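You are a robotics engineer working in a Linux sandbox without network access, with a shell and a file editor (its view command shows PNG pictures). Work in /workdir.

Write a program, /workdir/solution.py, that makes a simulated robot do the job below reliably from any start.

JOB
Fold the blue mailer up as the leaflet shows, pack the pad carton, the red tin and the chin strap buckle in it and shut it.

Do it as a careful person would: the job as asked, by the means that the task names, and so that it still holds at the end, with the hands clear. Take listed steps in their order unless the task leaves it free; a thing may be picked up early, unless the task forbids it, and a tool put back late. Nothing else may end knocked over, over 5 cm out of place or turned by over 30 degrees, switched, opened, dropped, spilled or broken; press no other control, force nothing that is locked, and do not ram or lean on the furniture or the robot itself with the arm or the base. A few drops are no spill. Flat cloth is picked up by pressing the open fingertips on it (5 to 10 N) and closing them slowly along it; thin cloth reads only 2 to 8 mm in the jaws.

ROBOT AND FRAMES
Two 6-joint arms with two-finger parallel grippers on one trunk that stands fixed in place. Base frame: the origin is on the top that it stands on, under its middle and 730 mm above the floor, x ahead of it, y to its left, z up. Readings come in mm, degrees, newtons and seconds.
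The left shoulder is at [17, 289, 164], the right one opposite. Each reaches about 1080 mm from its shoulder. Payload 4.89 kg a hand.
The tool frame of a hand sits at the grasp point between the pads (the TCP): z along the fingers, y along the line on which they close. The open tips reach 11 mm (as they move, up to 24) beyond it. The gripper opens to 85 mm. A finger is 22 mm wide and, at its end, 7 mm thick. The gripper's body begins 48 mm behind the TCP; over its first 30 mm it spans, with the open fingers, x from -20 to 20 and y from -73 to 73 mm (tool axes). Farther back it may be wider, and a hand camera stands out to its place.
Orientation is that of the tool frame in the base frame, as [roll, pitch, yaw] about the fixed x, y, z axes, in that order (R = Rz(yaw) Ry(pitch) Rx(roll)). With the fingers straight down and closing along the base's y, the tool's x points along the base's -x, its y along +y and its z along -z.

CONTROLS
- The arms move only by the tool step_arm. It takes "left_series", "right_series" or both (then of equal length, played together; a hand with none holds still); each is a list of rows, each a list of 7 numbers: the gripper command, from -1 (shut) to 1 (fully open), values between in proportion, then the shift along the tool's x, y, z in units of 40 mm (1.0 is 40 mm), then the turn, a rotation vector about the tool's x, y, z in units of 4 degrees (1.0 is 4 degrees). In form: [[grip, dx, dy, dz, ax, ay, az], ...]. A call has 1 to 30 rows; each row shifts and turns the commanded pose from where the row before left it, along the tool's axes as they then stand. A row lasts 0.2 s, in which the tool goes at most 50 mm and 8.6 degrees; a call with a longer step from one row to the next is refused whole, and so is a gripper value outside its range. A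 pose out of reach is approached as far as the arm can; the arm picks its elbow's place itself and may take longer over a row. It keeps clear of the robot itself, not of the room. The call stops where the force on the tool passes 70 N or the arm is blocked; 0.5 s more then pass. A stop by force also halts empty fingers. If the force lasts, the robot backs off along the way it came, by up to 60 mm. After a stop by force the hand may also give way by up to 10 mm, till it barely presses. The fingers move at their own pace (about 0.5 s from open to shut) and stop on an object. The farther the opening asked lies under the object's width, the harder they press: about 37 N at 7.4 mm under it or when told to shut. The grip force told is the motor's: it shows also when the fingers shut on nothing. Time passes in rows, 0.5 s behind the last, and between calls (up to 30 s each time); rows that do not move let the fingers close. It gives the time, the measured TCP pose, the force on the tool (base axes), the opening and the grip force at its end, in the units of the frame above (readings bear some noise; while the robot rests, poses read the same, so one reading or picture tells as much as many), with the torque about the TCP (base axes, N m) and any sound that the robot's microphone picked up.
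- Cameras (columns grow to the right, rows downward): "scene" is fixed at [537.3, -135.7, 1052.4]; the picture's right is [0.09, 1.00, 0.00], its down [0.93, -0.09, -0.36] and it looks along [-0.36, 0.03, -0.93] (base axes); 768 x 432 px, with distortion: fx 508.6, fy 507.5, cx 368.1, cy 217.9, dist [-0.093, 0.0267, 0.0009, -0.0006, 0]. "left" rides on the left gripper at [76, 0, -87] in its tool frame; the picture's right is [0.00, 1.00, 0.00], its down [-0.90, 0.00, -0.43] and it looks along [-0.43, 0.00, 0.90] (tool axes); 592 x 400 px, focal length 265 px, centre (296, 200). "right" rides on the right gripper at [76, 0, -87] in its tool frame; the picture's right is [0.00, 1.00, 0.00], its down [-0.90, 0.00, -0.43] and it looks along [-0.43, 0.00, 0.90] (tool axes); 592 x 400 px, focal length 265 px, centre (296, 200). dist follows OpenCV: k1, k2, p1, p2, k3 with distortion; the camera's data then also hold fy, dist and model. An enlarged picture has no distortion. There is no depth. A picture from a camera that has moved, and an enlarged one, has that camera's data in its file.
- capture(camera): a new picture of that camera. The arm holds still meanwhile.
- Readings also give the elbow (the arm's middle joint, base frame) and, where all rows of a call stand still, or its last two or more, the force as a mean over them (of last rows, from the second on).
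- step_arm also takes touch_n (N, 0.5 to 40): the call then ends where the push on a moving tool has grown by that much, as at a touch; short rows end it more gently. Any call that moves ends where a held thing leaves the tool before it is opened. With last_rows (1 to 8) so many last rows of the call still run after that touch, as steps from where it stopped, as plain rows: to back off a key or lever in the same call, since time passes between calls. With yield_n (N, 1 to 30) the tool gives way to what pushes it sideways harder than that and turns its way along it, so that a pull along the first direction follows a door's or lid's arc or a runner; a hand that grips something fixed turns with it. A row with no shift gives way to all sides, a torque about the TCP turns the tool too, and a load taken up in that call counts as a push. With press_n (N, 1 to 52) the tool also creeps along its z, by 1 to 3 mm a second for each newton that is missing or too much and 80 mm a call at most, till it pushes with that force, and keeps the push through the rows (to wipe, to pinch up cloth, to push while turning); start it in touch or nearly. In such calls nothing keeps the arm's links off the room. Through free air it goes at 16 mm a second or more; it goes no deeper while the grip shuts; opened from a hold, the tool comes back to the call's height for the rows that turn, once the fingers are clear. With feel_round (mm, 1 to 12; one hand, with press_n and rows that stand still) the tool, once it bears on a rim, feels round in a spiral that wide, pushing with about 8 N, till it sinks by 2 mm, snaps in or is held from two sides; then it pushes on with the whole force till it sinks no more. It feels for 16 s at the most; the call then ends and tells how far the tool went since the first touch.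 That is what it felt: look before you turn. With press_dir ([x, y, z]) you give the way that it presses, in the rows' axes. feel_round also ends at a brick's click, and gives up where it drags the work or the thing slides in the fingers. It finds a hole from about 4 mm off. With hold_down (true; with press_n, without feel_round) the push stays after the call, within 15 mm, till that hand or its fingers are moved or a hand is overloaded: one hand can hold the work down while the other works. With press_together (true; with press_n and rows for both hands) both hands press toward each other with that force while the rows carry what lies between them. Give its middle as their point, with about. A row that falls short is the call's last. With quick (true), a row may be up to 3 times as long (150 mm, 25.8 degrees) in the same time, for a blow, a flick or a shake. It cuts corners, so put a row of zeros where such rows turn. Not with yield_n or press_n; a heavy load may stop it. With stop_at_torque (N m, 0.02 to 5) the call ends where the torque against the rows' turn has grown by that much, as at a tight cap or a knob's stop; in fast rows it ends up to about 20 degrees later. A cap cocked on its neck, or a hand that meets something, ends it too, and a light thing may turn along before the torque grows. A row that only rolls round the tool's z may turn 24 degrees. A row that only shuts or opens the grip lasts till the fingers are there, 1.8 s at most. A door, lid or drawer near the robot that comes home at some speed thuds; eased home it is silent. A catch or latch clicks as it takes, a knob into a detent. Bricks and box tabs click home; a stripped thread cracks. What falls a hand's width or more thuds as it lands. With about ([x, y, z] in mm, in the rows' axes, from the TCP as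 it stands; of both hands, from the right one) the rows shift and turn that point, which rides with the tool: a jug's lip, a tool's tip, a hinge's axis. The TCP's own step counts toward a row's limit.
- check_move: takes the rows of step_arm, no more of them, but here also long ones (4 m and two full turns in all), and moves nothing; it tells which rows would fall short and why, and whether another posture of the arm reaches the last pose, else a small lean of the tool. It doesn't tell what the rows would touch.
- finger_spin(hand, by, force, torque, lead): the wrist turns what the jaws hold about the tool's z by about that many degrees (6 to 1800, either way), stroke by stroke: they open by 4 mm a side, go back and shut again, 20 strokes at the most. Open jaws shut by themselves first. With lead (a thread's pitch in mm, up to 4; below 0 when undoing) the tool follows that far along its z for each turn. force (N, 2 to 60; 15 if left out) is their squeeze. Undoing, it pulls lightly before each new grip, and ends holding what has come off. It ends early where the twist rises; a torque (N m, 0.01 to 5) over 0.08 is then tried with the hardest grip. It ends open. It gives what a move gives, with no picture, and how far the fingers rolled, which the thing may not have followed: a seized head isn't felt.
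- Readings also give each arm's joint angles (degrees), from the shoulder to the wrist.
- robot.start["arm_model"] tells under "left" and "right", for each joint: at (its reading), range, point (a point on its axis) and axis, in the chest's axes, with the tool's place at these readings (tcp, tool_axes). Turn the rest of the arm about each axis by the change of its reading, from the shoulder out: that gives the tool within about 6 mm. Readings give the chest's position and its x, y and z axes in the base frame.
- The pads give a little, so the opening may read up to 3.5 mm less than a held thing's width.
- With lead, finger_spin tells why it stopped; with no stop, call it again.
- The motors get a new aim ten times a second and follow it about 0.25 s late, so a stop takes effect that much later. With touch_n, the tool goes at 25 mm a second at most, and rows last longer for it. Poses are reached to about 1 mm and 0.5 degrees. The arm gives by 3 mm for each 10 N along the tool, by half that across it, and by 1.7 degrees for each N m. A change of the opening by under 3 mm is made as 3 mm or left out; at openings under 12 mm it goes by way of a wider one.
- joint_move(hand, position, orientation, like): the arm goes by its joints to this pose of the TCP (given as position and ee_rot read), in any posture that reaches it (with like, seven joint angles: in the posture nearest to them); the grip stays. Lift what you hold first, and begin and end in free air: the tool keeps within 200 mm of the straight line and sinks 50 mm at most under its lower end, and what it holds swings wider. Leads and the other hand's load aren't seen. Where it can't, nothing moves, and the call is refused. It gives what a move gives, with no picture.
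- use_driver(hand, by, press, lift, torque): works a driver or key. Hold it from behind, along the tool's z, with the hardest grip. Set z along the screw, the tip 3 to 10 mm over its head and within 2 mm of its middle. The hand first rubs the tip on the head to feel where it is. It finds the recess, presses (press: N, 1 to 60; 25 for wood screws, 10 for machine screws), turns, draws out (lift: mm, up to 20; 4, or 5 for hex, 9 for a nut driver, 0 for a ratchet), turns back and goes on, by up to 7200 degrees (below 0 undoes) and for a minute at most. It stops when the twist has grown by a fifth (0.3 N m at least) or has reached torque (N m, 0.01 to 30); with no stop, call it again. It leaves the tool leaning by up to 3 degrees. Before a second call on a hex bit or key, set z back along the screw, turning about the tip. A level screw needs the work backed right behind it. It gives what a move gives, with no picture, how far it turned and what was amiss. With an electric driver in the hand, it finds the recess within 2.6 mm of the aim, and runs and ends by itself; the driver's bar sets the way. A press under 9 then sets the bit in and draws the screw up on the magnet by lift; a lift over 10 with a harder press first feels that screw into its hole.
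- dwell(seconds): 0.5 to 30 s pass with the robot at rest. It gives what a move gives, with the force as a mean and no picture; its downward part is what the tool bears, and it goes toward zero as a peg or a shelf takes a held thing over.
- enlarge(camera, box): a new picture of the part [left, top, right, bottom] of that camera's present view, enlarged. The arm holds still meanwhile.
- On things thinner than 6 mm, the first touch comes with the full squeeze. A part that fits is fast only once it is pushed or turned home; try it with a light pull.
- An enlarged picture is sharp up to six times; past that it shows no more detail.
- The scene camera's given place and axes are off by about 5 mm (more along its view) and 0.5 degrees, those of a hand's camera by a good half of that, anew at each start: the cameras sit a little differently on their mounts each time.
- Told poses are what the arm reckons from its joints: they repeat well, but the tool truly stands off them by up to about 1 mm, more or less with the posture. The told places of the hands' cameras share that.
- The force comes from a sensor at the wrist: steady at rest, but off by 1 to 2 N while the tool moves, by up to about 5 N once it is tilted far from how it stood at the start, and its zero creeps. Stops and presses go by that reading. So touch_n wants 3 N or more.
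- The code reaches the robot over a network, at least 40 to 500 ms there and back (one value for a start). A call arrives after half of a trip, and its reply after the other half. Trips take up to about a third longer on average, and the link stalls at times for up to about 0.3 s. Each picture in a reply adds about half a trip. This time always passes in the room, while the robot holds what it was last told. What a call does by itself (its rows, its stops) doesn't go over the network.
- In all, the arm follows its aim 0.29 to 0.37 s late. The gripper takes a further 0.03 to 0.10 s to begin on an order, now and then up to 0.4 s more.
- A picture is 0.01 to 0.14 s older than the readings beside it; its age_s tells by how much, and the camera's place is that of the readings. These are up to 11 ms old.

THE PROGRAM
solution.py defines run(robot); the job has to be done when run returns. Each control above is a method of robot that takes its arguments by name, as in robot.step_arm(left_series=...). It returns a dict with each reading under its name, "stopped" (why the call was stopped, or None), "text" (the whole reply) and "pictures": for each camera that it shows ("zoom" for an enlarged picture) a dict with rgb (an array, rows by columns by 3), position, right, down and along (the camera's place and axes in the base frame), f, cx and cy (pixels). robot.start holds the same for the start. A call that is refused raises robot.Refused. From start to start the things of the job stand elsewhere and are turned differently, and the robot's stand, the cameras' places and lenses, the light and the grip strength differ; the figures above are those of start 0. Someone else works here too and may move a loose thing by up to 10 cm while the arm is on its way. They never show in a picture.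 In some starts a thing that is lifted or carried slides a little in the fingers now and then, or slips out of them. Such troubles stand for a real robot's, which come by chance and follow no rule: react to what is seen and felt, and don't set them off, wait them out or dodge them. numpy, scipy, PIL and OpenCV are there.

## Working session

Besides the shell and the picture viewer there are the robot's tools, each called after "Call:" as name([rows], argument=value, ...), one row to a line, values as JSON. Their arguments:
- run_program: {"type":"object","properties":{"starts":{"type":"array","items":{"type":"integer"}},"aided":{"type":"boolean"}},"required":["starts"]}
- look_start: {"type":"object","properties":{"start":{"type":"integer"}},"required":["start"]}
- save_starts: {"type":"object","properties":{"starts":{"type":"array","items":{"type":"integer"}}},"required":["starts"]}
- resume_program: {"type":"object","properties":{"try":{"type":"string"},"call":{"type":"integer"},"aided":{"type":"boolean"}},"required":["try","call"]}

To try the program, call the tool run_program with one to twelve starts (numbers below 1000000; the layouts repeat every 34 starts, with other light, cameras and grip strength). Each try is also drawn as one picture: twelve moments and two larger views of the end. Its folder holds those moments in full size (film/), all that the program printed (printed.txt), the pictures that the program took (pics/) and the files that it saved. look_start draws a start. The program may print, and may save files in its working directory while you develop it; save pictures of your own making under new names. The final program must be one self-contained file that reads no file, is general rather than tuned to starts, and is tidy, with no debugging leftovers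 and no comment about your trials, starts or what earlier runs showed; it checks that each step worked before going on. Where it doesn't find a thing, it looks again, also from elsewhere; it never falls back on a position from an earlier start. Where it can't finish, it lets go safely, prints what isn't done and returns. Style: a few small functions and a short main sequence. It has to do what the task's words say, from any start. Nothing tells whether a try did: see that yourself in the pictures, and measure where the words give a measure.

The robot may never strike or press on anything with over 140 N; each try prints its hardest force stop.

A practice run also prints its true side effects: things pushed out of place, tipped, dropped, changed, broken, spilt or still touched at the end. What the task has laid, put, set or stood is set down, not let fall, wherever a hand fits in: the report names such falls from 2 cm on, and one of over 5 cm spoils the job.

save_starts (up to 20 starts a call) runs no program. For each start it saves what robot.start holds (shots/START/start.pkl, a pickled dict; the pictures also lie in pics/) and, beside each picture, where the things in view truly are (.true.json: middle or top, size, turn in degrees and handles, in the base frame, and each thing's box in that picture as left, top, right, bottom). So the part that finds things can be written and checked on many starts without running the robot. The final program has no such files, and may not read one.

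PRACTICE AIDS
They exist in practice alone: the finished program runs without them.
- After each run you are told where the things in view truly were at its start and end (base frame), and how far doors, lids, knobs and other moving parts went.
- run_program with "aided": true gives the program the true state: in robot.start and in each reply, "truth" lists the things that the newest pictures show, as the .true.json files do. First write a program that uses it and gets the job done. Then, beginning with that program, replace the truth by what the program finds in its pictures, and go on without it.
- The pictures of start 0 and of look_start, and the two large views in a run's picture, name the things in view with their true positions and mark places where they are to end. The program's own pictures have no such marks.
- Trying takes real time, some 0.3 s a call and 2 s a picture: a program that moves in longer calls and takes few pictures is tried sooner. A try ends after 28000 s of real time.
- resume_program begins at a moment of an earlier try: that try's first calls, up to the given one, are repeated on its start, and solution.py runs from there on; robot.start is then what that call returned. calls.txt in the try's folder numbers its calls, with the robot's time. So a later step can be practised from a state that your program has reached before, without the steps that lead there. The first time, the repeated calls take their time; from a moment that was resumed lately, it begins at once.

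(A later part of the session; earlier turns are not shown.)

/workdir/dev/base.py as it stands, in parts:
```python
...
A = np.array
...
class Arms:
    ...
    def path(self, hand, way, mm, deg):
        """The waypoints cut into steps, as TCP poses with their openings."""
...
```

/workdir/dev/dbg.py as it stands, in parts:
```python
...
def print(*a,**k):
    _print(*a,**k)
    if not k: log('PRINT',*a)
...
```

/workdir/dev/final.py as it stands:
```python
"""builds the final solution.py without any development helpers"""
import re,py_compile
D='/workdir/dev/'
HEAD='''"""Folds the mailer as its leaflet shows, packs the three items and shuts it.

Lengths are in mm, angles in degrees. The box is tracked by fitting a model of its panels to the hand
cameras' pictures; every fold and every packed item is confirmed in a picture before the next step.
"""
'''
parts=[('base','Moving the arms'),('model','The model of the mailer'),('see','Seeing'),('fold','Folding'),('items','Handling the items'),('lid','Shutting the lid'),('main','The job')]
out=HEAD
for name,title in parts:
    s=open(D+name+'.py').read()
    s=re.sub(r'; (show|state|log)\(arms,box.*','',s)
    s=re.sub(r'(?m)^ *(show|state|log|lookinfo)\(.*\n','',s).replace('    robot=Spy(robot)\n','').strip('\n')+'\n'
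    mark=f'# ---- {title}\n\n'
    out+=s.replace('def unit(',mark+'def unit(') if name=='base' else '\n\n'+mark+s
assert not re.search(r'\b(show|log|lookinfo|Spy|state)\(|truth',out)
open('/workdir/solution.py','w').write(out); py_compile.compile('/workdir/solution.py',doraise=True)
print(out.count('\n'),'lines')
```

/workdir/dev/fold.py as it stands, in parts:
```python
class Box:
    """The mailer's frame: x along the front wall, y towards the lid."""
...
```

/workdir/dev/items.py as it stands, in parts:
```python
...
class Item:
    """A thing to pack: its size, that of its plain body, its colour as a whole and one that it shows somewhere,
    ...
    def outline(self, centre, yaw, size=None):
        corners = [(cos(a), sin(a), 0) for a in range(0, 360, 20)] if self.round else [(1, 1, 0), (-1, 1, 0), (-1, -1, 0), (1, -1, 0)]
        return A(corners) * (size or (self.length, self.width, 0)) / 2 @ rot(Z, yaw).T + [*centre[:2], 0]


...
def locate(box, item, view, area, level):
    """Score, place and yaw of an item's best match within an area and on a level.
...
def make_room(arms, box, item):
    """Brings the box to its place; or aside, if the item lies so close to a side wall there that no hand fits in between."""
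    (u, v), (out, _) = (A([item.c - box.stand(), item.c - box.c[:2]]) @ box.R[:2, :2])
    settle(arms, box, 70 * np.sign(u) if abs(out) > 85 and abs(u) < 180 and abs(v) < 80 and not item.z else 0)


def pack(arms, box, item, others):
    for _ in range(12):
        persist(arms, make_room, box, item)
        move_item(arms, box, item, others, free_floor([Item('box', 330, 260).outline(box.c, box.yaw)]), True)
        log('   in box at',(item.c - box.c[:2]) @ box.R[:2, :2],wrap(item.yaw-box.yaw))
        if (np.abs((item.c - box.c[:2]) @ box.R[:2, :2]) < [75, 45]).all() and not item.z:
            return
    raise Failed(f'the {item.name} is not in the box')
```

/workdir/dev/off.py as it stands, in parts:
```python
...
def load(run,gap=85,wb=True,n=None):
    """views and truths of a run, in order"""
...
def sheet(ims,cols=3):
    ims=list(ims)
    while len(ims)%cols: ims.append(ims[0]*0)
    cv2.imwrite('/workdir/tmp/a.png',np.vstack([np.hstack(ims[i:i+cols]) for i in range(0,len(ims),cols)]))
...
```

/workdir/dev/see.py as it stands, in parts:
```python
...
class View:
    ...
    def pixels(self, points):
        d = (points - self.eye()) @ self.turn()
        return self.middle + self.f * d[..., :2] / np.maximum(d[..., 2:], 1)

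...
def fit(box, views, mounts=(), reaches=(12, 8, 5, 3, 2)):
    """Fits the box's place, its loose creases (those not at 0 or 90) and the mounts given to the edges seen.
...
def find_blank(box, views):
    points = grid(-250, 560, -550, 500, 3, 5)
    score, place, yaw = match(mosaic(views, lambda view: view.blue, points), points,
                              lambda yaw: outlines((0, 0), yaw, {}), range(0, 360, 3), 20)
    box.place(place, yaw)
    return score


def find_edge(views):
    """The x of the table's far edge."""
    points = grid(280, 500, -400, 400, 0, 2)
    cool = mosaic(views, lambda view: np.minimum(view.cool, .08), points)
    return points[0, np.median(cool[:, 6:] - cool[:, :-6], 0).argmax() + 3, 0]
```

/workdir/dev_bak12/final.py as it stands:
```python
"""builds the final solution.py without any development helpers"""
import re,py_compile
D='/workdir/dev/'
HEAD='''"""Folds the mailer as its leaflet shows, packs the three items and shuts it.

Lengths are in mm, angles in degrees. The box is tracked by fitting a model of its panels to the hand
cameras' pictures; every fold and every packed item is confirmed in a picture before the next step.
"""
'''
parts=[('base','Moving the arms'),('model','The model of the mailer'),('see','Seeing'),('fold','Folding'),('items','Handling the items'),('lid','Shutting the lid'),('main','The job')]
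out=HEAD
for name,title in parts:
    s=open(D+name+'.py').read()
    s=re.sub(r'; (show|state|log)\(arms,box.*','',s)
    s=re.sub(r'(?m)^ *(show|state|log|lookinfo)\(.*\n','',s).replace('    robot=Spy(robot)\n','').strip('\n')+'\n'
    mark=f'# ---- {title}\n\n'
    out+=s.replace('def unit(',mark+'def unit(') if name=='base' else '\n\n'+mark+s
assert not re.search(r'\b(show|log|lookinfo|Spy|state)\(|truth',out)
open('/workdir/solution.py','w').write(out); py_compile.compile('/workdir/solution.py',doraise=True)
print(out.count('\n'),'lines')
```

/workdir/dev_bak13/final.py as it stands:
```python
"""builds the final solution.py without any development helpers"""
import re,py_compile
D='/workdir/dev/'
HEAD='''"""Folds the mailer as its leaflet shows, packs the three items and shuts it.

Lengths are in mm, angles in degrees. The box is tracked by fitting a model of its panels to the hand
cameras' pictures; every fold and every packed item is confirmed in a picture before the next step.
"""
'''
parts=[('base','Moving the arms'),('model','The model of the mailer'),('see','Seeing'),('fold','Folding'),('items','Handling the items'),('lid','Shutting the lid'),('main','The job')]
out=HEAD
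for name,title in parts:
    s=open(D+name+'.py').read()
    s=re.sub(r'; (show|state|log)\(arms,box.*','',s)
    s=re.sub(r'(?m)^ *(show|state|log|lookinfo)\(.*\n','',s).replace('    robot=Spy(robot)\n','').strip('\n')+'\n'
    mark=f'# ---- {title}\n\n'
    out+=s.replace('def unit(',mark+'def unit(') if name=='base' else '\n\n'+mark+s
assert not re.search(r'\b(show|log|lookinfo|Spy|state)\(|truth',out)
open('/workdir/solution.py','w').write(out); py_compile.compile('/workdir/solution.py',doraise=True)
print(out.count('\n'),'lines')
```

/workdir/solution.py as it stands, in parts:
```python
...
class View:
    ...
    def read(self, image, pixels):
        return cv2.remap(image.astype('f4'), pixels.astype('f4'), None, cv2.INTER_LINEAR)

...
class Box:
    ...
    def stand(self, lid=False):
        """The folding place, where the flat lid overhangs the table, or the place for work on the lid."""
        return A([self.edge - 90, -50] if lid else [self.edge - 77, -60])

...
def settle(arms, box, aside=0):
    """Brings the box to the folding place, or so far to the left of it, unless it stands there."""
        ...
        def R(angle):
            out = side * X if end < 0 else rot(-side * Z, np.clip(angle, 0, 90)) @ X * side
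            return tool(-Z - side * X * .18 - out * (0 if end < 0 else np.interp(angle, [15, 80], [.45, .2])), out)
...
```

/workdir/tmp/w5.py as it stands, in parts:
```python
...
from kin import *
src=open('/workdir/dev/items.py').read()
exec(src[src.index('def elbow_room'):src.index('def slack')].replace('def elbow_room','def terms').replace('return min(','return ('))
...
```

```bash
cd /workdir && cat > tmp/bad.py <<'E'
import sys; sys.path[:0]=['/workdir/dev']
from off import *
import pickle
cv2.setNumThreads(1)
seen=pickle.load(open('/workdir/tmp/seen.pkl','rb'))
def truth(n):
    T={}
    for f in glob.glob(f'/workdir/shots/{n%34}/pics/*.true.json'):
        for t in json.load(open(f))['things']: T[t['name']]=t
    return T
it=Item('pad carton', 80, 48, (80, 48, 17), 'white', 'orange'); ims=[]
for n in map(int,sys.argv[1:]):
    T=truth(n); V,M=load(os.path.basename(seen[n][0]),n=8); box=Box(); find_blank(box,V); ag=fit(box,V,list(M.values())); e=box.edge=find_edge(V)
    c=A(T[it.name]['centre'][:2]); F=[(*locate(box,it,v,(-30,e,-530,530),0),v) for v in V]
    s,p,y,v=max([f for f in F if np.linalg.norm(f[1]-c)>=15],key=lambda f:f[0]); print(n,round(s,2),p,{k:t['centre'][:2] for k,t in T.items() if k in('red tin','chin strap buckle','pad carton')})
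    im=cv2.imread(v.file); cv2.polylines(im,[v.pixels(it.outline(p,y)).astype('i4')],True,(0,0,255)); ims.append(im)
sheet(ims)
E
python3 tmp/bad.py 4 452 303 235 476 310
```

```text
4 0.41 [  70 -214] {'pad carton': [59.0, -234.0], 'red tin': [330.0, 318.0], 'chin strap buckle': [129.0, 293.0]}
452 0.44 [ 227 -378] {'pad carton': [239.0, -368.0], 'chin strap buckle': [186.0, 249.0]}
303 0.44 [ 270 -476] {'pad carton': [280.0, -492.0], 'red tin': [316.0, 119.0], 'chin strap buckle': [149.0, 129.0]}
235 0.41 [ 267 -477] {'pad carton': [280.0, -492.0], 'red tin': [316.0, 119.0], 'chin strap buckle': [149.0, 129.0]}
476 0.4 [ 199 -427] {'pad carton': [214.0, -429.0], 'red tin': [255.0, 253.0], 'chin strap buckle': [161.0, 295.0]}
310 0.4 [  72 -214] {'pad carton': [59.0, -234.0], 'red tin': [330.0, 318.0], 'chin strap buckle': [129.0, 293.0]}
```

View /workdir/tmp/a.png

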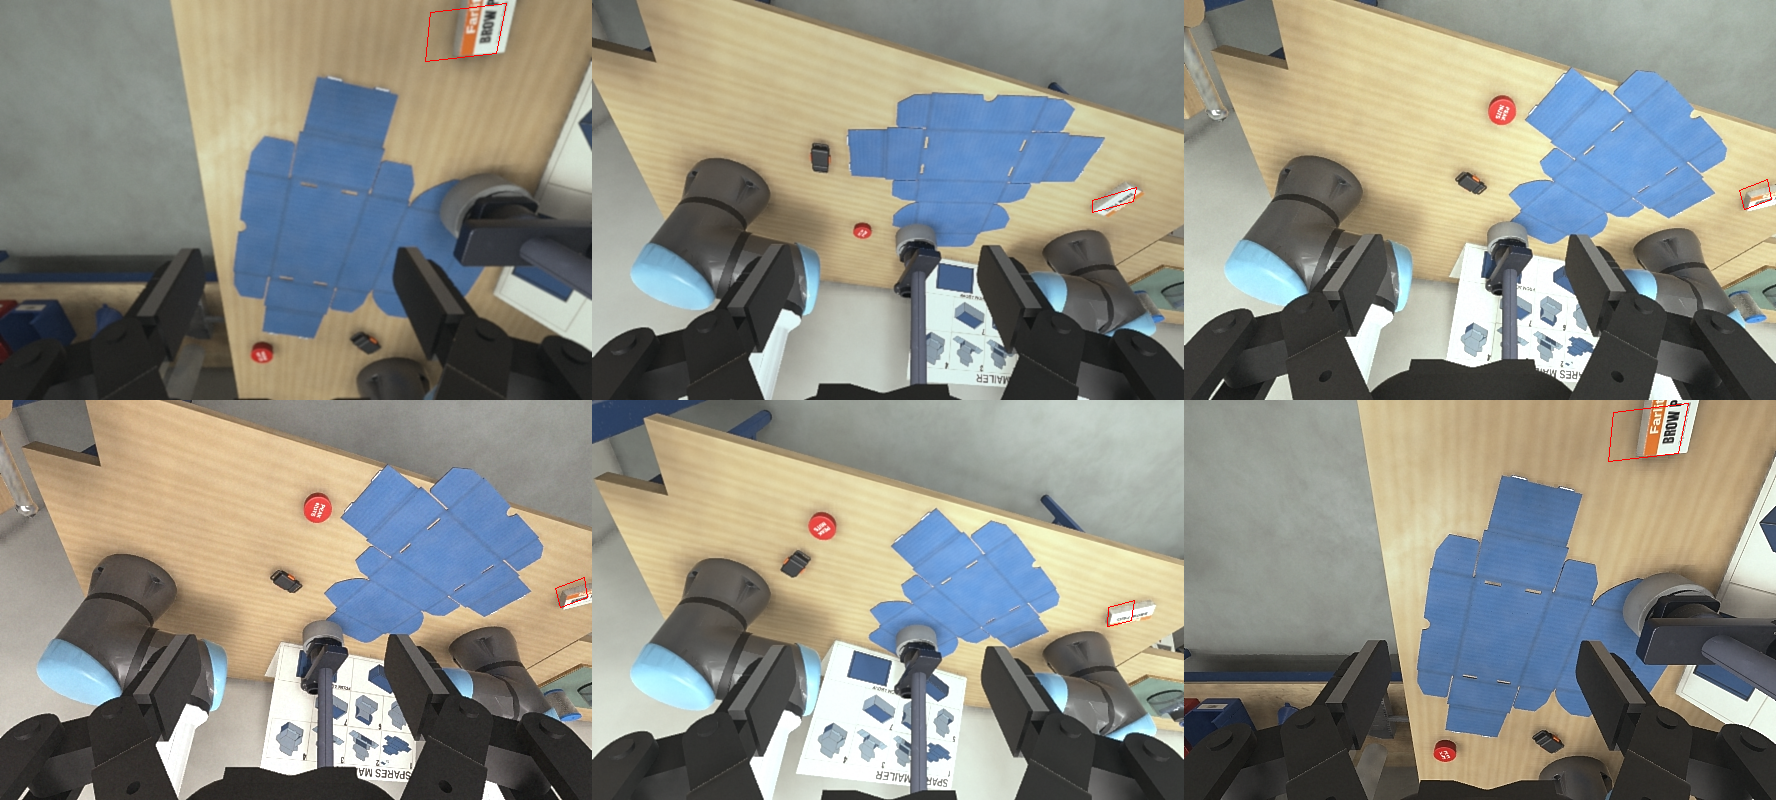

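```bash
cd /workdir && grep -n "DROP" runs/097_start10/log.txt | tail -2; sed -n '/DROP.*buckle/,$p' runs/097_start10/log.txt | grep -v "LOOK\|NOTE" | cut -c1-170 | head -60; echo; grep -E "DROP|PACKED" runs/097_start{0,3,4,5,6,8,9}/log.txt | cut -c10-130
```

```text
136:DROP #390 u0 -75 chin strap buckle at [-141.6 -12.1 8.0] yaw 110 tilt 180
154:DROP #436 u0 -73 chin strap buckle at [-75.8 -16.1 22.0] yaw 93 tilt 90
DROP #390 u0 -75 chin strap buckle at [-141.6 -12.1 8.0] yaw 110 tilt 180
PRINT The chin strap buckle has slipped from the fingers.
  wall [30.4 41.8] [268.6  47.7] [266.6  28.7]
  wall [3.5 5.7] [ 377.2 -161.5] [ 356.2 -118.5]
  find chin strap buckle 0.67 [269  71] 38.5 0
   in box at [-141.6  -12.2] 110.50584903592528
#420 gripped t=925 r[28.1 -56.7 30.9] F[0.1 0.2 0.7] g2.9 | M[325.0 -60.0 3.0] -72.0 tilt 0 B=90 F=89 lI=91 lO=90 lT=89 rI=91 rO=90 rT=88 rW=1
  MOVED 421 blue mailer [325.0, -60.0, 3.0] -72.0 -> [323.0, -130.0, 2.0] -72.0 0
  MOVED 421 pad carton [337.0, -97.0, 13.0] 17.0 -> [336.0, -168.0, 12.0] 17.0 180
  MOVED 421 red tin [304.0, -20.0, 13.0] -102.0 -> [303.0, -90.0, 12.0] -102.0 180
hold chin strap buckle [269.   71.    0.  218.5  15. ] 37 None
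  find chin strap buckle 0.66 [269  72] 40.0 0
#433 gripped 39.9 t=948 l[-209.8 10.6 7.7] F[1.5 0.1 -1.1] g37.1 | M[323.0 -130.0 2.0] -72.0 tilt 0 B=90 F=89 lFE=90 lI=91 lO=90 lT=89 rT=88 rW=1
  MOVED 434 chin strap buckle [267.0, 72.0, 11.0] 39.0 -> [248.0, 85.0, 131.0] 17.0 180
  MOVED 435 chin strap buckle [248.0, 85.0, 131.0] 17.0 -> [285.0, -63.0, 22.0] 21.0 90
DROP #436 u0 -73 chin strap buckle at [-75.8 -16.1 22.0] yaw 93 tilt 90
PRINT The chin strap buckle has slipped from the fingers.
  wall [31.3 21.6] [277.7 -74.2] [285.7 -71.2]
  wall [4.3 5.7] [ 382.8 -219.2] [ 354.8 -191.2]
  find chin strap buckle 0.55 [285 -54] 35.5 0
   in box at [-84.  -13.2] 107.34184832989706
#466 gripped t=1010 r[27.7 -56.5 31.5] F[-0.5 -0.0 0.9] g2.9 | M[325.0 -130.0 2.0] -72.0 tilt 0 B=90 F=89 lI=91 lO=90 lT=89 rI=91 rO=90 rT=88 rW=1
  MOVED 467 blue mailer [325.0, -130.0, 2.0] -72.0 -> [324.0, -60.0, 2.0] -72.0 0
  MOVED 467 pad carton [336.0, -168.0, 12.0] 16.0 -> [336.0, -98.0, 12.0] 16.0 180
  MOVED 467 red tin [304.0, -90.0, 12.0] -102.0 -> [304.0, -20.0, 12.0] -102.0 180
  MOVED 467 chin strap buckle [286.0, -62.0, 22.0] 21.0 -> [286.0, 7.0, 22.0] 21.0 90
hold chin strap buckle [270.3 -64.5   0.   35.5 -45. ] 37 [ 85.  160.    0.   95.5 -45. ]
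PRINT Interrupted: left hand out of reach, approached as far as the arm can: row 1 (row 1: the arm would meet the other arm; short by 5.0 mm and 4.0 degrees)
PRINT Drawing the left hand back: left hand out of reach, approached as far as the arm can: row 6 (row 6: the arm would meet the other arm; short by 11.0 mm and 0.0 degre
  wall [31.  22.1] [278.3  -4.8] [294.3  -7.8]
  wall [3.4 5.8] [ 377.9 -171. ] [ 355.9 -122. ]
  find chin strap buckle 0.55 [272  25] 32.5 0
   in box at [-97.6 -24.2] 104.5268508900985
#508 gripped t=1105 r[28.7 -56.9 30.3] F[-0.3 0.1 0.7] g2.9 | M[325.0 -60.0 2.0] -72.0 tilt 0 B=90 F=89 lI=91 lO=90 lT=89 rI=91 rO=90 rT=88 rW=1
  MOVED 509 blue mailer [325.0, -60.0, 2.0] -72.0 -> [323.0, -130.0, 2.0] -72.0 0
  MOVED 509 pad carton [337.0, -98.0, 12.0] 17.0 -> [335.0, -167.0, 12.0] 17.0 180
  MOVED 509 red tin [305.0, -20.0, 12.0] -102.0 -> [303.0, -89.0, 12.0] -102.0 180
  MOVED 509 chin strap buckle [287.0, 7.0, 22.0] 21.0 -> [285.0, -63.0, 22.0] 21.0 90
hold chin strap buckle [272.   25.    0.  122.5  15. ] 67 [265.  140.    0.  122.5  15. ]
  find chin strap buckle 0.1 [249 -53] 28.0 0
  wall [31.3 32.2] [277.6 -73.5] [291.6 -76.5]
  wall [4.1 5.6] [ 353.1 -180.3] [ 354.1 -191.3]
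  find chin strap buckle 0.54 [286 -56] 10.0 0
   in box at [-82.1 -12.7] 81.682932015988
#547 gripped t=1181 r[28.8 -57.0 30.4] F[0.1 0.4 0.6] g2.9 | M[324.0 -129.0 2.0] -72.0 tilt 0 B=90 F=89 lI=91 lO=90 lT=89 rI=91 rO=90 rT=88 rW=1
  MOVED 548 blue mailer [324.0, -129.0, 2.0] -72.0 -> [323.0, -59.0, 2.0] -72.0 0
  MOVED 548 pad carton [337.0, -167.0, 12.0] 17.0 -> [336.0, -97.0, 12.0] 17.0 180
  MOVED 548 red tin [304.0, -89.0, 12.0] -102.0 -> [303.0, -19.0, 12.0] -102.0 180
  MOVED 548 chin strap buckle [286.0, -62.0, 22.0] 21.0 -> [285.0, 8.0, 22.0] 21.0 90
hold chin strap buckle [286. -56.   0. 100.  15.] 67 [205. 180.   0.  40.  15.]
  find chin strap buckle 0.22 [303 -97] 62.5 0
  wall [30.7 33.4] [277.1  -3.9] [291.1  -6.9]
  wall [3.5 6. ] [ 377.  -169.9] [ 355.  -120.9]
  find chin strap buckle 0.55 [286  15] 10.0 0
   in box at [-82.5 -13.1] 81.89910017868078
PRINT Interrupted: the chin strap buckle is out of reach
  wall [31.3 33.2] [278.1  -3.6] [292.1  -5.6]
  wall [3.4 5.6] [ 379.  -168.7] [ 355.  -120.7]
  find chin strap buckle 0.56 [287  15] 16.0 0
   in box at [-82.  -12.2] 87.89401643578367

start0/log.txt:DROP #254 u0 93 pad carton at [174.9 -9.4 9.0] yaw -90 tilt 180
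start0/log.txt:DROP #313 u0 56 pad carton at [23.4 -2.0 12.0] yaw 90 tilt 0
start0/log.txt:PACKED pad carton at [23.3 -2.1 12.0] yaw 90 tilt 0
start0/log.txt:DROP #364 u0 -110 red tin at [-121.1 -43.1 9.0] yaw 10 tilt 0
start0/log.txt:DROP #410 u0 -112 red tin at [-116.6 -11.9 9.0] yaw -173 tilt 0
start0/log.txt:PACKED red tin at [-25.6 24.4 12.0] yaw -29 tilt 0
start0/log.txt:DROP #540 u0 -97 chin strap buckle at [-195.5 -50.9 8.0] yaw -32 tilt 0
start0/log.txt:DROP #576 u0 -117 chin strap buckle at [-123.3 -20.9 8.0] yaw 86 tilt 0
start0/log.txt:PACKED chin strap buckle at [-11.3 -7.2 28.0] yaw 90 tilt 0
start3/log.txt:DROP #243 u0 66 pad carton at [41.2 -6.0 12.0] yaw -92 tilt 180
start3/log.txt:PACKED pad carton at [40.3 -5.4 12.0] yaw -92 tilt 180
start3/log.txt:DROP #281 u0 -117 red tin at [-136.2 -18.3 9.0] yaw -84 tilt 0
start3/log.txt:DROP #327 u0 -84 red tin at [-204.4 -12.6 9.0] yaw 126 tilt 180
start3/log.txt:PACKED red tin at [-22.7 20.4 12.0] yaw -30 tilt 180
start3/log.txt:DROP #444 u0 -76 chin strap buckle at [-54.2 -14.6 11.0] yaw -57 tilt 180
start3/log.txt:PACKED chin strap buckle at [-53.9 -14.6 11.0] yaw -57 tilt 180
start4/log.txt:DROP #227 u0 111 pad carton at [154.7 1.4 9.0] yaw 99 tilt 180
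start4/log.txt:DROP #273 u0 111 pad carton at [156.2 18.2 9.0] yaw 109 tilt 0
start4/log.txt:PACKED pad carton at [51.8 -1.0 12.0] yaw -85 tilt 0
start4/log.txt:DROP #474 u0 -64 red tin at [-43.5 -7.3 12.0] yaw 44 tilt 180
start4/log.txt:PACKED red tin at [-44.0 -7.3 12.0] yaw 44 tilt 180
start4/log.txt:DROP #524 u0 -83 chin strap buckle at [-90.5 -8.2 74.0] yaw 89 tilt 1
start4/log.txt:DROP #543 u0 -60 chin strap buckle at [0.5 -16.3 11.0] yaw -103 tilt 0
start4/log.txt:PACKED chin strap buckle at [0.6 -16.1 11.0] yaw -103 tilt 0
start5/log.txt:DROP #272 u0 94 pad carton at [149.8 -15.9 9.0] yaw 102 tilt 180
start5/log.txt:DROP #340 u0 86 pad carton at [145.7 -10.1 9.0] yaw -91 tilt 0
start5/log.txt:PACKED pad carton at [50.3 2.9 12.0] yaw 95 tilt 0
start5/log.txt:DROP #432 u0 -69 red tin at [-45.2 -7.8 12.0] yaw -99 tilt 180
start5/log.txt:PACKED red tin at [-45.2 -7.9 12.0] yaw -99 tilt 180
start5/log.txt:DROP #482 u0 -93 chin strap buckle at [-138.6 -24.3 8.0] yaw -31 tilt 0
start5/log.txt:DROP #528 u0 -75 chin strap buckle at [-200.0 -4.0 8.0] yaw 94 tilt 0
start5/log.txt:PACKED chin strap buckle at [-8.9 -10.0 19.0] yaw 90 tilt 36
start6/log.txt:DROP #257 u0 115 pad carton at [123.2 -8.1 9.0] yaw -91 tilt 0
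start6/log.txt:DROP #303 u0 60 pad carton at [29.3 -4.2 12.0] yaw -88 tilt 180
start6/log.txt:PACKED pad carton at [29.6 -4.5 12.0] yaw -88 tilt 180
start6/log.txt:DROP #366 u0 -63 red tin at [-43.1 -9.4 12.0] yaw -63 tilt 180
start6/log.txt:PACKED red tin at [-43.2 -9.6 12.0] yaw -63 tilt 180
start6/log.txt:DROP #416 u0 -72 chin strap buckle at [-60.0 -32.6 38.0] yaw -139 tilt 94
start6/log.txt:PACKED chin strap buckle at [-59.0 -32.7 37.0] yaw -139 tilt 93
start8/log.txt:DROP #255 u0 99 pad carton at [121.9 -11.7 9.0] yaw -93 tilt 0
start8/log.txt:DROP #301 u0 77 pad carton at [88.1 -6.7 75.0] yaw -91 tilt 3
start8/log.txt:PACKED pad carton at [51.0 0.3 12.0] yaw -87 tilt 0
start8/log.txt:DROP #377 u0 -91 red tin at [-138.6 -8.1 9.0] yaw -118 tilt 180
start8/log.txt:DROP #423 u0 -103 red tin at [-120.8 -14.6 9.0] yaw 20 tilt 180
start8/log.txt:PACKED red tin at [-51.9 24.5 12.0] yaw 162 tilt 180
start8/log.txt:DROP #542 u0 -103 chin strap buckle at [-129.6 -20.9 8.0] yaw 82 tilt 0
start8/log.txt:DROP #588 u0 -83 chin strap buckle at [-233.9 -36.3 8.0] yaw 144 tilt 0
start8/log.txt:PACKED chin strap buckle at [-10.7 -8.9 11.0] yaw -90 tilt 0
start9/log.txt:DROP #241 u0 92 pad carton at [153.3 1.5 9.0] yaw 76 tilt 180
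start9/log.txt:DROP #287 u0 73 pad carton at [40.2 -8.0 12.0] yaw 93 tilt 0
start9/log.txt:PACKED pad carton at [40.3 -8.1 12.0] yaw 93 tilt 0
start9/log.txt:DROP #337 u0 -78 red tin at [-57.7 -15.4 12.0] yaw -145 tilt 180
start9/log.txt:PACKED red tin at [-57.4 -15.4 12.0] yaw -145 tilt 180
start9/log.txt:DROP #374 u0 -96 chin strap buckle at [-142.5 -11.2 8.0] yaw -89 tilt 0
start9/log.txt:DROP #420 u0 -65 chin strap buckle at [1.4 12.7 19.0] yaw -90 tilt 38
start9/log.txt:PACKED chin strap buckle at [1.4 12.4 19.0] yaw -90 tilt 38
```

```bash
cd /workdir && python3 - <<'E'
def sub(f,a,b):
    s=open(f).read(); assert s.count(a)==1,(f,a); open(f,'w').write(s.replace(a,b))
f='dev/items.py'
sub(f,"""    (u, v), (out, _) = (A([item.c - box.stand(), item.c - box.c[:2]]) @ box.R[:2, :2])
    settle(arms, box, 70 * np.sign(u) if abs(out) > 85 and abs(u) < 180 and abs(v) < 80 and not item.z else 0)
""","""    u, v = (item.c - box.stand()) @ box.R[:2, :2]
    settle(arms, box, 70 * np.sign(u) if abs(u) < 180 and abs(v) < 80 and not item.z else 0)
""")
sub(f,"< [75, 45]).all()","< [88, 55]).all()")
E
python3 dev/final.py && cp solution.py tmp/final_v6.py && python3 -m pyflakes solution.py; wc solution.py; grep -nE "log\(|show\(|state\(|Spy|truth" solution.py
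```

```text
1424 lines
 1424  9277 65724 solution.py
python3.13: No module named pyflakes
```

Call:
run_program(starts=[489,490,491,492,493,494,495,496,497,498,499,500])

```text
start 489: the program ran to its end; ended at 1041 s after 408 calls; force stops 0; side effects: none; picture: runs/098_start489/film.png
truly, at the start (base frame, mm): blue mailer middle [255.0, -90.0, 2.0], turned 97.0 degrees; pad carton middle [214.0, -405.0, 9.0], turned 38.0 degrees; blue mailer inside top [251.0, -91.0, 3.0], turned 97.0 degrees; red tin middle [219.0, 290.0, 9.0], turned 147.0 degrees; chin strap buckle middle [104.0, 225.0, 8.0], turned 38.0 degrees; blue mailer left front ear middle [355.0, -193.0, 2.0], turned to -0.0 degrees (shut 90.0, open 0.0); blue mailer left inner wall middle [280.0, -283.0, 2.0], turned to 0.0 degrees (shut 90.0, open 0.0); blue mailer left wall top middle [275.0, -249.0, 2.0], turned to 0.0 degrees (shut 90.0, open 0.0); blue mailer left outer wall middle [271.0, -214.0, 2.0], turned to -0.0 degrees (shut 90.0, open 0.0); blue mailer front wall middle [342.0, -79.0, 2.0], turned to 0.0 degrees (shut 90.0, open 0.0)
truly, at the end (base frame, mm): blue mailer middle [309.0, -51.0, 2.0], turned -76.0 degrees; pad carton middle [326.0, -99.0, 12.0], turned -159.0 degrees; blue mailer inside top [313.0, -50.0, 3.0], turned -76.0 degrees; red tin middle [317.0, 12.0, 12.0], turned 61.0 degrees; chin strap buckle middle [297.0, -41.0, 11.0], turned -165.0 degrees; blue mailer right wall top middle [331.0, -138.0, 65.0], turned to 89.2 degrees (shut 90.0, open 0.0); blue mailer right outer wall middle [332.0, -142.0, 33.0], turned to 89.6 degrees (shut 90.0, open 0.0); blue mailer right lid wing middle [330.0, -130.0, 39.0], turned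 to 90.4 degrees (shut 90.0, open 0.0); blue mailer right inner wall middle [330.0, -135.0, 34.0], turned to 90.1 degrees (shut 90.0, open 0.0); blue mailer right front ear middle [300.0, -146.0, 32.0], turned to 89.5 degrees (shut 90.0, open 0.0); blue mailer lid middle [310.0, -51.0, 62.0], turned to 91.5 degrees (shut 90.0, open 0.0); blue mailer back wall middle [363.0, -37.0, 33.0], turned to 90.9 degrees (shut 90.0, open 0.0); blue mailer left wall top middle [287.0, 37.0, 65.0], turned to 86.9 degrees (shut 90.0, open 0.0); blue mailer tuck flap middle [257.0, -64.0, 32.0], turned to 88.1 degrees (shut 90.0, open 0.0); blue mailer front wall middle [254.0, -64.0, 33.0], turned to 89.3 degrees (shut 90.0, open 0.0); blue mailer left outer wall middle [287.0, 40.0, 33.0], turned to 89.6 degrees (shut 90.0, open 0.0)
truly, parts that move: blue mailer left front ear turns from 90 (shut) to 0 (open) degrees: -0 at the start, -24.2 to 143.4 on the way, 89.5 at the end; blue mailer left inner wall turns from 90 (shut) to 0 (open) degrees: 0 at the start, 0 to 99.4 on the way, 92.4 at the end; blue mailer left wall top turns from 90 (shut) to 0 (open) degrees: 0 at the start, -0.8 to 99.5 on the way, 86.9 at the end; blue mailer left outer wall turns from 90 (shut) to 0 (open) degrees: -0 at the start, -0 to 90.4 on the way, 89.6 at the end; blue mailer front wall turns from 90 (shut) to 0 (open) degrees: 0 at the start, 0 to 145.2 on the way, 89.3 at the end; blue mailer right front ear turns from 90 (shut) to 0 (open) degrees: -0 at the start, -24.2 to 146.2 on the way, 89.5 at the end; blue mailer right inner wall turns from 90 (shut) to 0 (open) degrees: 0 at the start, 0 to 100.4 on the way, 90.1 at the end; blue mailer right wall top turns from 90 (shut) to 0 (open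) degrees: 0 at the start, 0 to 98.8 on the way, 89.2 at the end
The mailer is folded, packed and shut.

start 490: the program ran to its end; ended at 978 s after 393 calls; force stops 0; side effects: none; picture: runs/098_start490/film.png
truly, at the start (base frame, mm): blue mailer middle [246.0, 5.0, 2.0], turned 107.0 degrees; pad carton middle [108.0, -284.0, 9.0], turned 113.0 degrees; blue mailer inside top [242.0, 4.0, 3.0], turned 107.0 degrees; red tin middle [41.0, 171.0, 9.0], turned -130.0 degrees; chin strap buckle middle [230.0, 282.0, 8.0], turned 147.0 degrees; vice screw bar middle [430.0, 478.0, 216.0], turned to -0.0 degrees (shut 0.0, open 200.0); vice jaw middle [430.0, 553.0, 240.0], slid to -0.0 (shut 0.0, open 80.0); blue mailer left front ear middle [363.0, -79.0, 2.0], turned to -0.0 degrees (shut 90.0, open 0.0); blue mailer left inner wall middle [304.0, -180.0, 2.0], turned to 0.0 degrees (shut 90.0, open 0.0); blue mailer left wall top middle [294.0, -147.0, 2.0], turned to 0.0 degrees (shut 90.0, open 0.0); blue mailer left outer wall middle [283.0, -114.0, 2.0], turned to -0.0 degrees (shut 90.0, open 0.0); blue mailer front wall middle [330.0, 31.0, 2.0], turned to 0.0 degrees (shut 90.0, open 0.0); sanding block middle [760.0, 678.0, 185.0], turned -6.0 degrees
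truly, at the end (base frame, mm): blue mailer middle [311.0, -51.0, 2.0], turned -76.0 degrees; pad carton middle [325.0, -101.0, 12.0], turned -161.0 degrees; blue mailer inside top [315.0, -51.0, 3.0], turned -76.0 degrees; red tin middle [318.0, 8.0, 12.0], turned 98.0 degrees; chin strap buckle middle [302.0, -42.0, 11.0], turned 13.0 degrees; vice screw bar middle [430.0, 478.0, 216.0], turned to -0.0 degrees (shut 0.0, open 200.0); vice jaw middle [430.0, 553.0, 240.0], slid to -0.0 (shut 0.0, open 80.0); blue mailer right wall top middle [332.0, -139.0, 65.0], turned to 86.0 degrees (shut 90.0, open 0.0); blue mailer right outer wall middle [333.0, -142.0, 33.0], turned to 89.6 degrees (shut 90.0, open 0.0); blue mailer right lid wing middle [331.0, -131.0, 39.0], turned to 90.7 degrees (shut 90.0, open 0.0); blue mailer right inner wall middle [331.0, -135.0, 34.0], turned to 93.4 degrees (shut 90.0, open 0.0); blue mailer right front ear middle [301.0, -147.0, 32.0], turned to 89.5 degrees (shut 90.0, open 0.0); blue mailer lid middle [311.0, -51.0, 62.0], turned to 91.5 degrees (shut 90.0, open 0.0); blue mailer back wall middle [365.0, -38.0, 33.0], turned to 90.9 degrees (shut 90.0, open 0.0); blue mailer left wall top middle [289.0, 36.0, 65.0], turned to 88.4 degrees (shut 90.0, open 0.0); blue mailer tuck flap middle [259.0, -64.0, 32.0], turned to 88.1 degrees (shut 90.0, open 0.0)
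truly, parts that move: vice screw bar turns from 0 (shut) to 200 (open) degrees: -0 at the start, -0 to -0 on the way, -0 at the end; vice jaw slides from 0 (shut) to 80 (open) mm: -0 at the start, -0 to -0 on the way, -0 at the end; blue mailer left front ear turns from 90 (shut) to 0 (open) degrees: -0 at the start, -23.5 to 143.4 on the way, 89.5 at the end; blue mailer left inner wall turns from 90 (shut) to 0 (open) degrees: 0 at the start, 0 to 109.3 on the way, 90.9 at the end; blue mailer left wall top turns from 90 (shut) to 0 (open) degrees: 0 at the start, -0.8 to 99.4 on the way, 88.4 at the end; blue mailer left outer wall turns from 90 (shut) to 0 (open) degrees: -0 at the start, -0 to 90.4 on the way, 89.6 at the end; blue mailer front wall turns from 90 (shut) to 0 (open) degrees: 0 at the start, 0 to 145 on the way, 89.4 at the end; blue mailer right front ear turns from 90 (shut) to 0 (open) degrees: -0 at the start, -23.5 to 144.5 on the way, 89.5 at the end
The mailer is folded, packed and shut.

start 491: the program ran to its end; ended at 1045 s after 406 calls; force stops 0; side effects: none; picture: runs/098_start491/film.png
truly, at the start (base frame, mm): blue mailer middle [255.0, -113.0, 2.0], turned 84.0 degrees; pad carton middle [294.0, -417.0, 9.0], turned -48.0 degrees; blue mailer inside top [251.0, -112.0, 3.0], turned 84.0 degrees; red tin middle [178.0, 269.0, 9.0], turned -111.0 degrees; chin strap buckle middle [58.0, 200.0, 8.0], turned 155.0 degrees; blue mailer right front ear middle [354.0, -8.0, 2.0], turned to -0.0 degrees (shut 90.0, open 0.0); blue mailer right inner wall middle [277.0, 80.0, 2.0], turned to 0.0 degrees (shut 90.0, open 0.0); blue mailer right wall top middle [273.0, 46.0, 2.0], turned to 0.0 degrees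 (shut 90.0, open 0.0); blue mailer right outer wall middle [269.0, 11.0, 2.0], turned to -0.0 degrees (shut 90.0, open 0.0); blue mailer front wall middle [343.0, -123.0, 2.0], turned to 0.0 degrees (shut 90.0, open 0.0)
truly, at the end (base frame, mm): blue mailer middle [307.0, -51.0, 2.0], turned -76.0 degrees; pad carton middle [318.0, -103.0, 12.0], turned 15.0 degrees; blue mailer inside top [311.0, -50.0, 3.0], turned -76.0 degrees; red tin middle [315.0, 8.0, 12.0], turned 145.0 degrees; chin strap buckle middle [298.0, -42.0, 11.0], turned 16.0 degrees; blue mailer right wall top middle [329.0, -139.0, 65.0], turned to 88.5 degrees (shut 90.0, open 0.0); blue mailer right outer wall middle [330.0, -142.0, 33.0], turned to 89.6 degrees (shut 90.0, open 0.0); blue mailer right lid wing middle [328.0, -130.0, 39.0], turned to 91.1 degrees (shut 90.0, open 0.0); blue mailer right inner wall middle [328.0, -135.0, 34.0], turned to 90.8 degrees (shut 90.0, open 0.0); blue mailer right front ear middle [299.0, -147.0, 32.0], turned to 89.5 degrees (shut 90.0, open 0.0); blue mailer lid middle [308.0, -51.0, 62.0], turned to 91.5 degrees (shut 90.0, open 0.0); blue mailer back wall middle [362.0, -38.0, 33.0], turned to 90.9 degrees (shut 90.0, open 0.0); blue mailer left wall top middle [285.0, 36.0, 65.0], turned to 88.9 degrees (shut 90.0, open 0.0); blue mailer tuck flap middle [255.0, -65.0, 32.0], turned to 88.1 degrees (shut 90.0, open 0.0); blue mailer front wall middle [252.0, -65.0, 33.0], turned to 89.4 degrees (shut 90.0, open 0.0); blue mailer left outer wall middle [285.0, 39.0, 33.0], turned to 89.6 degrees (shut 90.0, open 0.0)
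truly, parts that move: blue mailer right front ear turns from 90 (shut) to 0 (open) degrees: -0 at the start, -25.6 to 145.8 on the way, 89.5 at the end; blue mailer right inner wall turns from 90 (shut) to 0 (open) degrees: 0 at the start, 0 to 109.1 on the way, 90.8 at the end; blue mailer right wall top turns from 90 (shut) to 0 (open) degrees: 0 at the start, 0 to 99.2 on the way, 88.5 at the end; blue mailer right outer wall turns from 90 (shut) to 0 (open) degrees: -0 at the start, -0 to 90.4 on the way, 89.6 at the end; blue mailer front wall turns from 90 (shut) to 0 (open) degrees: 0 at the start, 0 to 145.7 on the way, 89.4 at the end; blue mailer left front ear turns from 90 (shut) to 0 (open) degrees: -0 at the start, -25.6 to 144.7 on the way, 89.5 at the end; blue mailer left wall top turns from 90 (shut) to 0 (open) degrees: 0 at the start, -0.8 to 99.6 on the way, 88.9 at the end; blue mailer left outer wall turns from 90 (shut) to 0 (open) degrees: -0 at the start, -0 to 90.4 on the way, 89.6 at the end
The mailer is folded, packed and shut.

start 492: the program ran to its end; ended at 1342 s after 529 calls; force stops 0; side effects: none; picture: runs/098_start492/film.png
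truly, at the start (base frame, mm): blue mailer middle [265.0, -80.0, 2.0], turned 99.0 degrees; pad carton middle [193.0, -385.0, 9.0], turned -26.0 degrees; blue mailer inside top [261.0, -81.0, 3.0], turned 99.0 degrees; red tin middle [280.0, 229.0, 9.0], turned -5.0 degrees; chin strap buckle middle [89.0, 91.0, 8.0], turned -135.0 degrees; vice screw bar middle [430.0, 378.0, 216.0], turned to -0.0 degrees (shut 0.0, open 200.0); vice jaw middle [430.0, 452.0, 240.0], slid to -0.0 (shut 0.0, open 80.0); blue mailer right front ear middle [332.0, 48.0, 2.0], turned to -0.0 degrees (shut 90.0, open 0.0); blue mailer left inner wall middle [297.0, -271.0, 2.0], turned to 0.0 degrees (shut 90.0, open 0.0); blue mailer front wall middle [352.0, -66.0, 2.0], turned to 0.0 degrees (shut 90.0, open 0.0); blue mailer left front ear middle [369.0, -179.0, 2.0], turned to -0.0 degrees (shut 90.0, open 0.0)
truly, at the end (base frame, mm): blue mailer middle [308.0, -52.0, 2.0], turned -76.0 degrees; pad carton middle [318.0, -102.0, 12.0], turned 19.0 degrees; blue mailer inside top [312.0, -51.0, 3.0], turned -76.0 degrees; red tin middle [317.0, 9.0, 12.0], turned 168.0 degrees; chin strap buckle middle [297.0, -43.0, 11.0], turned 15.0 degrees; vice screw bar middle [430.0, 378.0, 216.0], turned to -0.0 degrees (shut 0.0, open 200.0); vice jaw middle [430.0, 452.0, 240.0], slid to -0.0 (shut 0.0, open 80.0); blue mailer right wall top middle [330.0, -140.0, 65.0], turned to 88.2 degrees (shut 90.0, open 0.0); blue mailer right outer wall middle [330.0, -143.0, 33.0], turned to 89.6 degrees (shut 90.0, open 0.0); blue mailer right lid wing middle [329.0, -131.0, 39.0], turned to 91.0 degrees (shut 90.0, open 0.0); blue mailer right inner wall middle [329.0, -136.0, 34.0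], turned to 91.2 degrees (shut 90.0, open 0.0); blue mailer right front ear middle [299.0, -147.0, 32.0], turned to 89.5 degrees (shut 90.0, open 0.0); blue mailer lid middle [309.0, -52.0, 62.0], turned to 91.5 degrees (shut 90.0, open 0.0); blue mailer back wall middle [362.0, -39.0, 33.0], turned to 90.9 degrees (shut 90.0, open 0.0); blue mailer left wall top middle [287.0, 35.0, 65.0], turned to 87.5 degrees (shut 90.0, open 0.0); blue mailer tuck flap middle [256.0, -65.0, 32.0], turned to 88.1 degrees (shut 90.0, open 0.0)
truly, parts that move: vice screw bar turns from 0 (shut) to 200 (open) degrees: -0 at the start, -0 to -0 on the way, -0 at the end; vice jaw slides from 0 (shut) to 80 (open) mm: -0 at the start, -0 to -0 on the way, -0 at the end; blue mailer right front ear turns from 90 (shut) to 0 (open) degrees: -0 at the start, -23.2 to 144 on the way, 89.5 at the end; blue mailer left inner wall turns from 90 (shut) to 0 (open) degrees: 0 at the start, 0 to 111 on the way, 91.8 at the end; blue mailer front wall turns from 90 (shut) to 0 (open) degrees: 0 at the start, 0 to 144.8 on the way, 89.3 at the end; blue mailer left front ear turns from 90 (shut) to 0 (open) degrees: -0 at the start, -23.2 to 144.2 on the way, 89.5 at the end; blue mailer left wall top turns from 90 (shut) to 0 (open) degrees: 0 at the start, -0.7 to 99.5 on the way, 87.5 at the end; blue mailer left outer wall turns from 90 (shut) to 0 (open) degrees: -0 at the start, -0 to 90.4 on the way, 89.6 at the end
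Interrupted: stopped in row 20 (right hand): the held thing left the tool; the commanded pose is now the measured one
The mailer is folded, packed and shut.

start 493: the program ran to its end; ended at 1015 s after 423 calls; force stops 0; side effects: none; picture: runs/098_start493/film.png
truly, at the start (base frame, mm): blue mailer middle [258.0, -18.0, 2.0], turned 94.0 degrees; pad carton middle [251.0, -311.0, 9.0], turned 13.0 degrees; blue mailer inside top [254.0, -19.0, 3.0], turned 94.0 degrees; red tin middle [336.0, 246.0, 9.0], turned 89.0 degrees; blue mailer left front ear middle [353.0, -127.0, 2.0], turned to -0.0 degrees (shut 90.0, open 0.0); sanding block middle [760.0, 678.0, 185.0], turned -6.0 degrees; blue mailer front wall middle [346.0, -12.0, 2.0], turned to 0.0 degrees (shut 90.0, open 0.0); blue mailer left outer wall middle [267.0, -143.0, 2.0], turned to -0.0 degrees (shut 90.0, open 0.0); blue mailer left wall top middle [269.0, -178.0, 2.0], turned to 0.0 degrees (shut 90.0, open 0.0); blue mailer left inner wall middle [272.0, -212.0, 2.0], turned to 0.0 degrees (shut 90.0, open 0.0); blue mailer right front ear middle [337.0, 102.0, 2.0], turned to -0.0 degrees (shut 90.0, open 0.0); left finishing bench drawer middle [721.0, 746.0, 48.0], slid to 0.0 (shut 0.0, open 415.0)
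truly, at the end (base frame, mm): blue mailer middle [308.0, -52.0, 2.0], turned -76.0 degrees; pad carton middle [320.0, -102.0, 12.0], turned -161.0 degrees; blue mailer inside top [312.0, -51.0, 3.0], turned -76.0 degrees; red tin middle [316.0, 7.0, 12.0], turned 36.0 degrees; chin strap buckle middle [300.0, -41.0, 11.0], turned -166.0 degrees; blue mailer right wall top middle [330.0, -139.0, 65.0], turned to 87.5 degrees (shut 90.0, open 0.0); blue mailer right outer wall middle [331.0, -143.0, 33.0], turned to 89.6 degrees (shut 90.0, open 0.0); blue mailer right lid wing middle [329.0, -131.0, 39.0], turned to 90.8 degrees (shut 90.0, open 0.0); blue mailer right inner wall middle [329.0, -136.0, 34.0], turned to 91.8 degrees (shut 90.0, open 0.0); blue mailer right front ear middle [299.0, -147.0, 32.0], turned to 89.5 degrees (shut 90.0, open 0.0); blue mailer lid middle [309.0, -52.0, 62.0], turned to 91.5 degrees (shut 90.0, open 0.0); blue mailer back wall middle [363.0, -38.0, 33.0], turned to 90.9 degrees (shut 90.0, open 0.0); blue mailer left wall top middle [287.0, 36.0, 65.0], turned to 88.4 degrees (shut 90.0, open 0.0); blue mailer tuck flap middle [256.0, -65.0, 32.0], turned to 88.1 degrees (shut 90.0, open 0.0); blue mailer front wall middle [253.0, -66.0, 33.0], turned to 89.4 degrees (shut 90.0, open 0.0); blue mailer left outer wall middle [286.0, 39.0, 33.0], turned to 89.6 degrees (shut 90.0, open 0.0)
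truly, parts that move: blue mailer left front ear turns from 90 (shut) to 0 (open) degrees: -0 at the start, -25.7 to 144.3 on the way, 89.5 at the end; blue mailer front wall turns from 90 (shut) to 0 (open) degrees: 0 at the start, 0 to 145.7 on the way, 89.4 at the end; blue mailer left outer wall turns from 90 (shut) to 0 (open) degrees: -0 at the start, -0 to 90.4 on the way, 89.6 at the end; blue mailer left wall top turns from 90 (shut) to 0 (open) degrees: 0 at the start, -0.7 to 99.5 on the way, 88.4 at the end; blue mailer left inner wall turns from 90 (shut) to 0 (open) degrees: 0 at the start, 0 to 110.3 on the way, 90.9 at the end; blue mailer right front ear turns from 90 (shut) to 0 (open) degrees: -0 at the start, -25.7 to 146.1 on the way, 89.5 at the end; left finishing bench drawer slides from 0 (shut) to 415 (open) mm: 0 at the start, 0 to 0 on the way, 0 at the end; blue mailer right inner wall turns from 90 (shut) to 0 (open) degrees: 0 at the start, 0 to 109.2 on the way, 91.8 at the end
The mailer is folded, packed and shut.

start 494: the program ran to its end; ended at 1011 s after 409 calls; force stops 0; side effects: none; picture: runs/098_start494/film.png
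truly, at the start (base frame, mm): blue mailer middle [242.0, -80.0, 2.0], turned 99.0 degrees; pad carton middle [261.0, -421.0, 9.0], turned -144.0 degrees; blue mailer inside top [238.0, -81.0, 3.0], turned 99.0 degrees; red tin middle [81.0, 88.0, 9.0], turned 111.0 degrees; chin strap buckle middle [117.0, 250.0, 8.0], turned 59.0 degrees; blue mailer left inner wall middle [274.0, -272.0, 2.0], turned to 0.0 degrees (shut 90.0, open 0.0); blue mailer left front ear middle [346.0, -180.0, 2.0], turned to -0.0 degrees (shut 90.0, open 0.0); blue mailer left wall top middle [268.0, -238.0, 2.0], turned to 0.0 degrees (shut 90.0, open 0.0); vice screw bar middle [380.0, 428.0, 216.0], turned to -0.0 degrees (shut 0.0, open 200.0); blue mailer right front ear middle [309.0, 47.0, 2.0], turned to -0.0 degrees (shut 90.0, open 0.0); blue mailer left outer wall middle [262.0, -204.0, 2.0], turned to -0.0 degrees (shut 90.0, open 0.0)
truly, at the end (base frame, mm): blue mailer middle [263.0, -52.0, 2.0], turned -76.0 degrees; pad carton middle [275.0, -101.0, 12.0], turned 20.0 degrees; blue mailer inside top [266.0, -51.0, 3.0], turned -76.0 degrees; red tin middle [266.0, 9.0, 12.0], turned -49.0 degrees; chin strap buckle middle [249.0, -43.0, 11.0], turned -164.0 degrees; blue mailer right wall top middle [285.0, -139.0, 65.0], turned to 87.6 degrees (shut 90.0, open 0.0); blue mailer right outer wall middle [285.0, -142.0, 33.0], turned to 89.6 degrees (shut 90.0, open 0.0); blue mailer right lid wing middle [284.0, -131.0, 39.0], turned to 91.3 degrees (shut 90.0, open 0.0); blue mailer right inner wall middle [284.0, -136.0, 34.0], turned to 91.8 degrees (shut 90.0, open 0.0); blue mailer right front ear middle [254.0, -147.0, 32.0], turned to 89.5 degrees (shut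 90.0, open 0.0); blue mailer lid middle [263.0, -52.0, 62.0], turned to 91.5 degrees (shut 90.0, open 0.0); blue mailer back wall middle [317.0, -38.0, 33.0], turned to 90.9 degrees (shut 90.0, open 0.0); blue mailer left wall top middle [241.0, 36.0, 65.0], turned to 88.3 degrees (shut 90.0, open 0.0); blue mailer tuck flap middle [210.0, -65.0, 32.0], turned to 88.1 degrees (shut 90.0, open 0.0); blue mailer front wall middle [207.0, -66.0, 33.0], turned to 89.3 degrees (shut 90.0, open 0.0); blue mailer left outer wall middle [240.0, 39.0, 33.0], turned to 89.6 degrees (shut 90.0, open 0.0)
truly, parts that move: blue mailer left inner wall turns from 90 (shut) to 0 (open) degrees: 0 at the start, 0 to 110 on the way, 91 at the end; blue mailer left front ear turns from 90 (shut) to 0 (open) degrees: -0 at the start, -23.9 to 144.6 on the way, 89.5 at the end; blue mailer left wall top turns from 90 (shut) to 0 (open) degrees: 0 at the start, -0.6 to 99.5 on the way, 88.3 at the end; vice screw bar turns from 0 (shut) to 200 (open) degrees: -0 at the start, -0 to -0 on the way, -0 at the end; blue mailer right front ear turns from 90 (shut) to 0 (open) degrees: -0 at the start, -23.9 to 148 on the way, 89.5 at the end; blue mailer left outer wall turns from 90 (shut) to 0 (open) degrees: -0 at the start, -0 to 90.4 on the way, 89.6 at the end; blue mailer right inner wall turns from 90 (shut) to 0 (open) degrees: 0 at the start, 0 to 110.5 on the way, 91.8 at the end; blue mailer right wall top turns from 90 (shut) to 0 (open) degrees: 0 at the start, 0 to 96.5 on the way, 87.6 at the end
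The mailer is folded, packed and shut.

start 495: the program ran to its end; ended at 1086 s after 434 calls; force stops 0; side effects: none; picture: runs/098_start495/film.png
truly, at the start (base frame, mm): blue mailer middle [235.0, 5.0, 2.0], turned 86.0 degrees; pad carton middle [194.0, -347.0, 9.0], turned 107.0 degrees; blue mailer inside top [231.0, 5.0, 3.0], turned 86.0 degrees; red tin middle [348.0, 203.0, 9.0], turned 27.0 degrees; blue mailer left front ear middle [314.0, -116.0, 2.0], turned to -0.0 degrees (shut 90.0, open 0.0); blue mailer front wall middle [322.0, -1.0, 2.0], turned to 0.0 degrees (shut 90.0, open 0.0); blue mailer left outer wall middle [227.0, -120.0, 2.0], turned to -0.0 degrees (shut 90.0, open 0.0); blue mailer left wall top middle [224.0, -155.0, 2.0], turned to 0.0 degrees (shut 90.0, open 0.0); blue mailer left inner wall middle [222.0, -189.0, 2.0], turned to 0.0 degrees (shut 90.0, open 0.0); blue mailer right front ear middle [328.0, 114.0, 2.0], turned to -0.0 degrees (shut 90.0, open 0.0); sanding block middle [760.0, 678.0, 185.0], turned -6.0 degrees; blue mailer right inner wall middle [247.0, 198.0, 2.0], turned to 0.0 degrees (shut 90.0, open 0.0)
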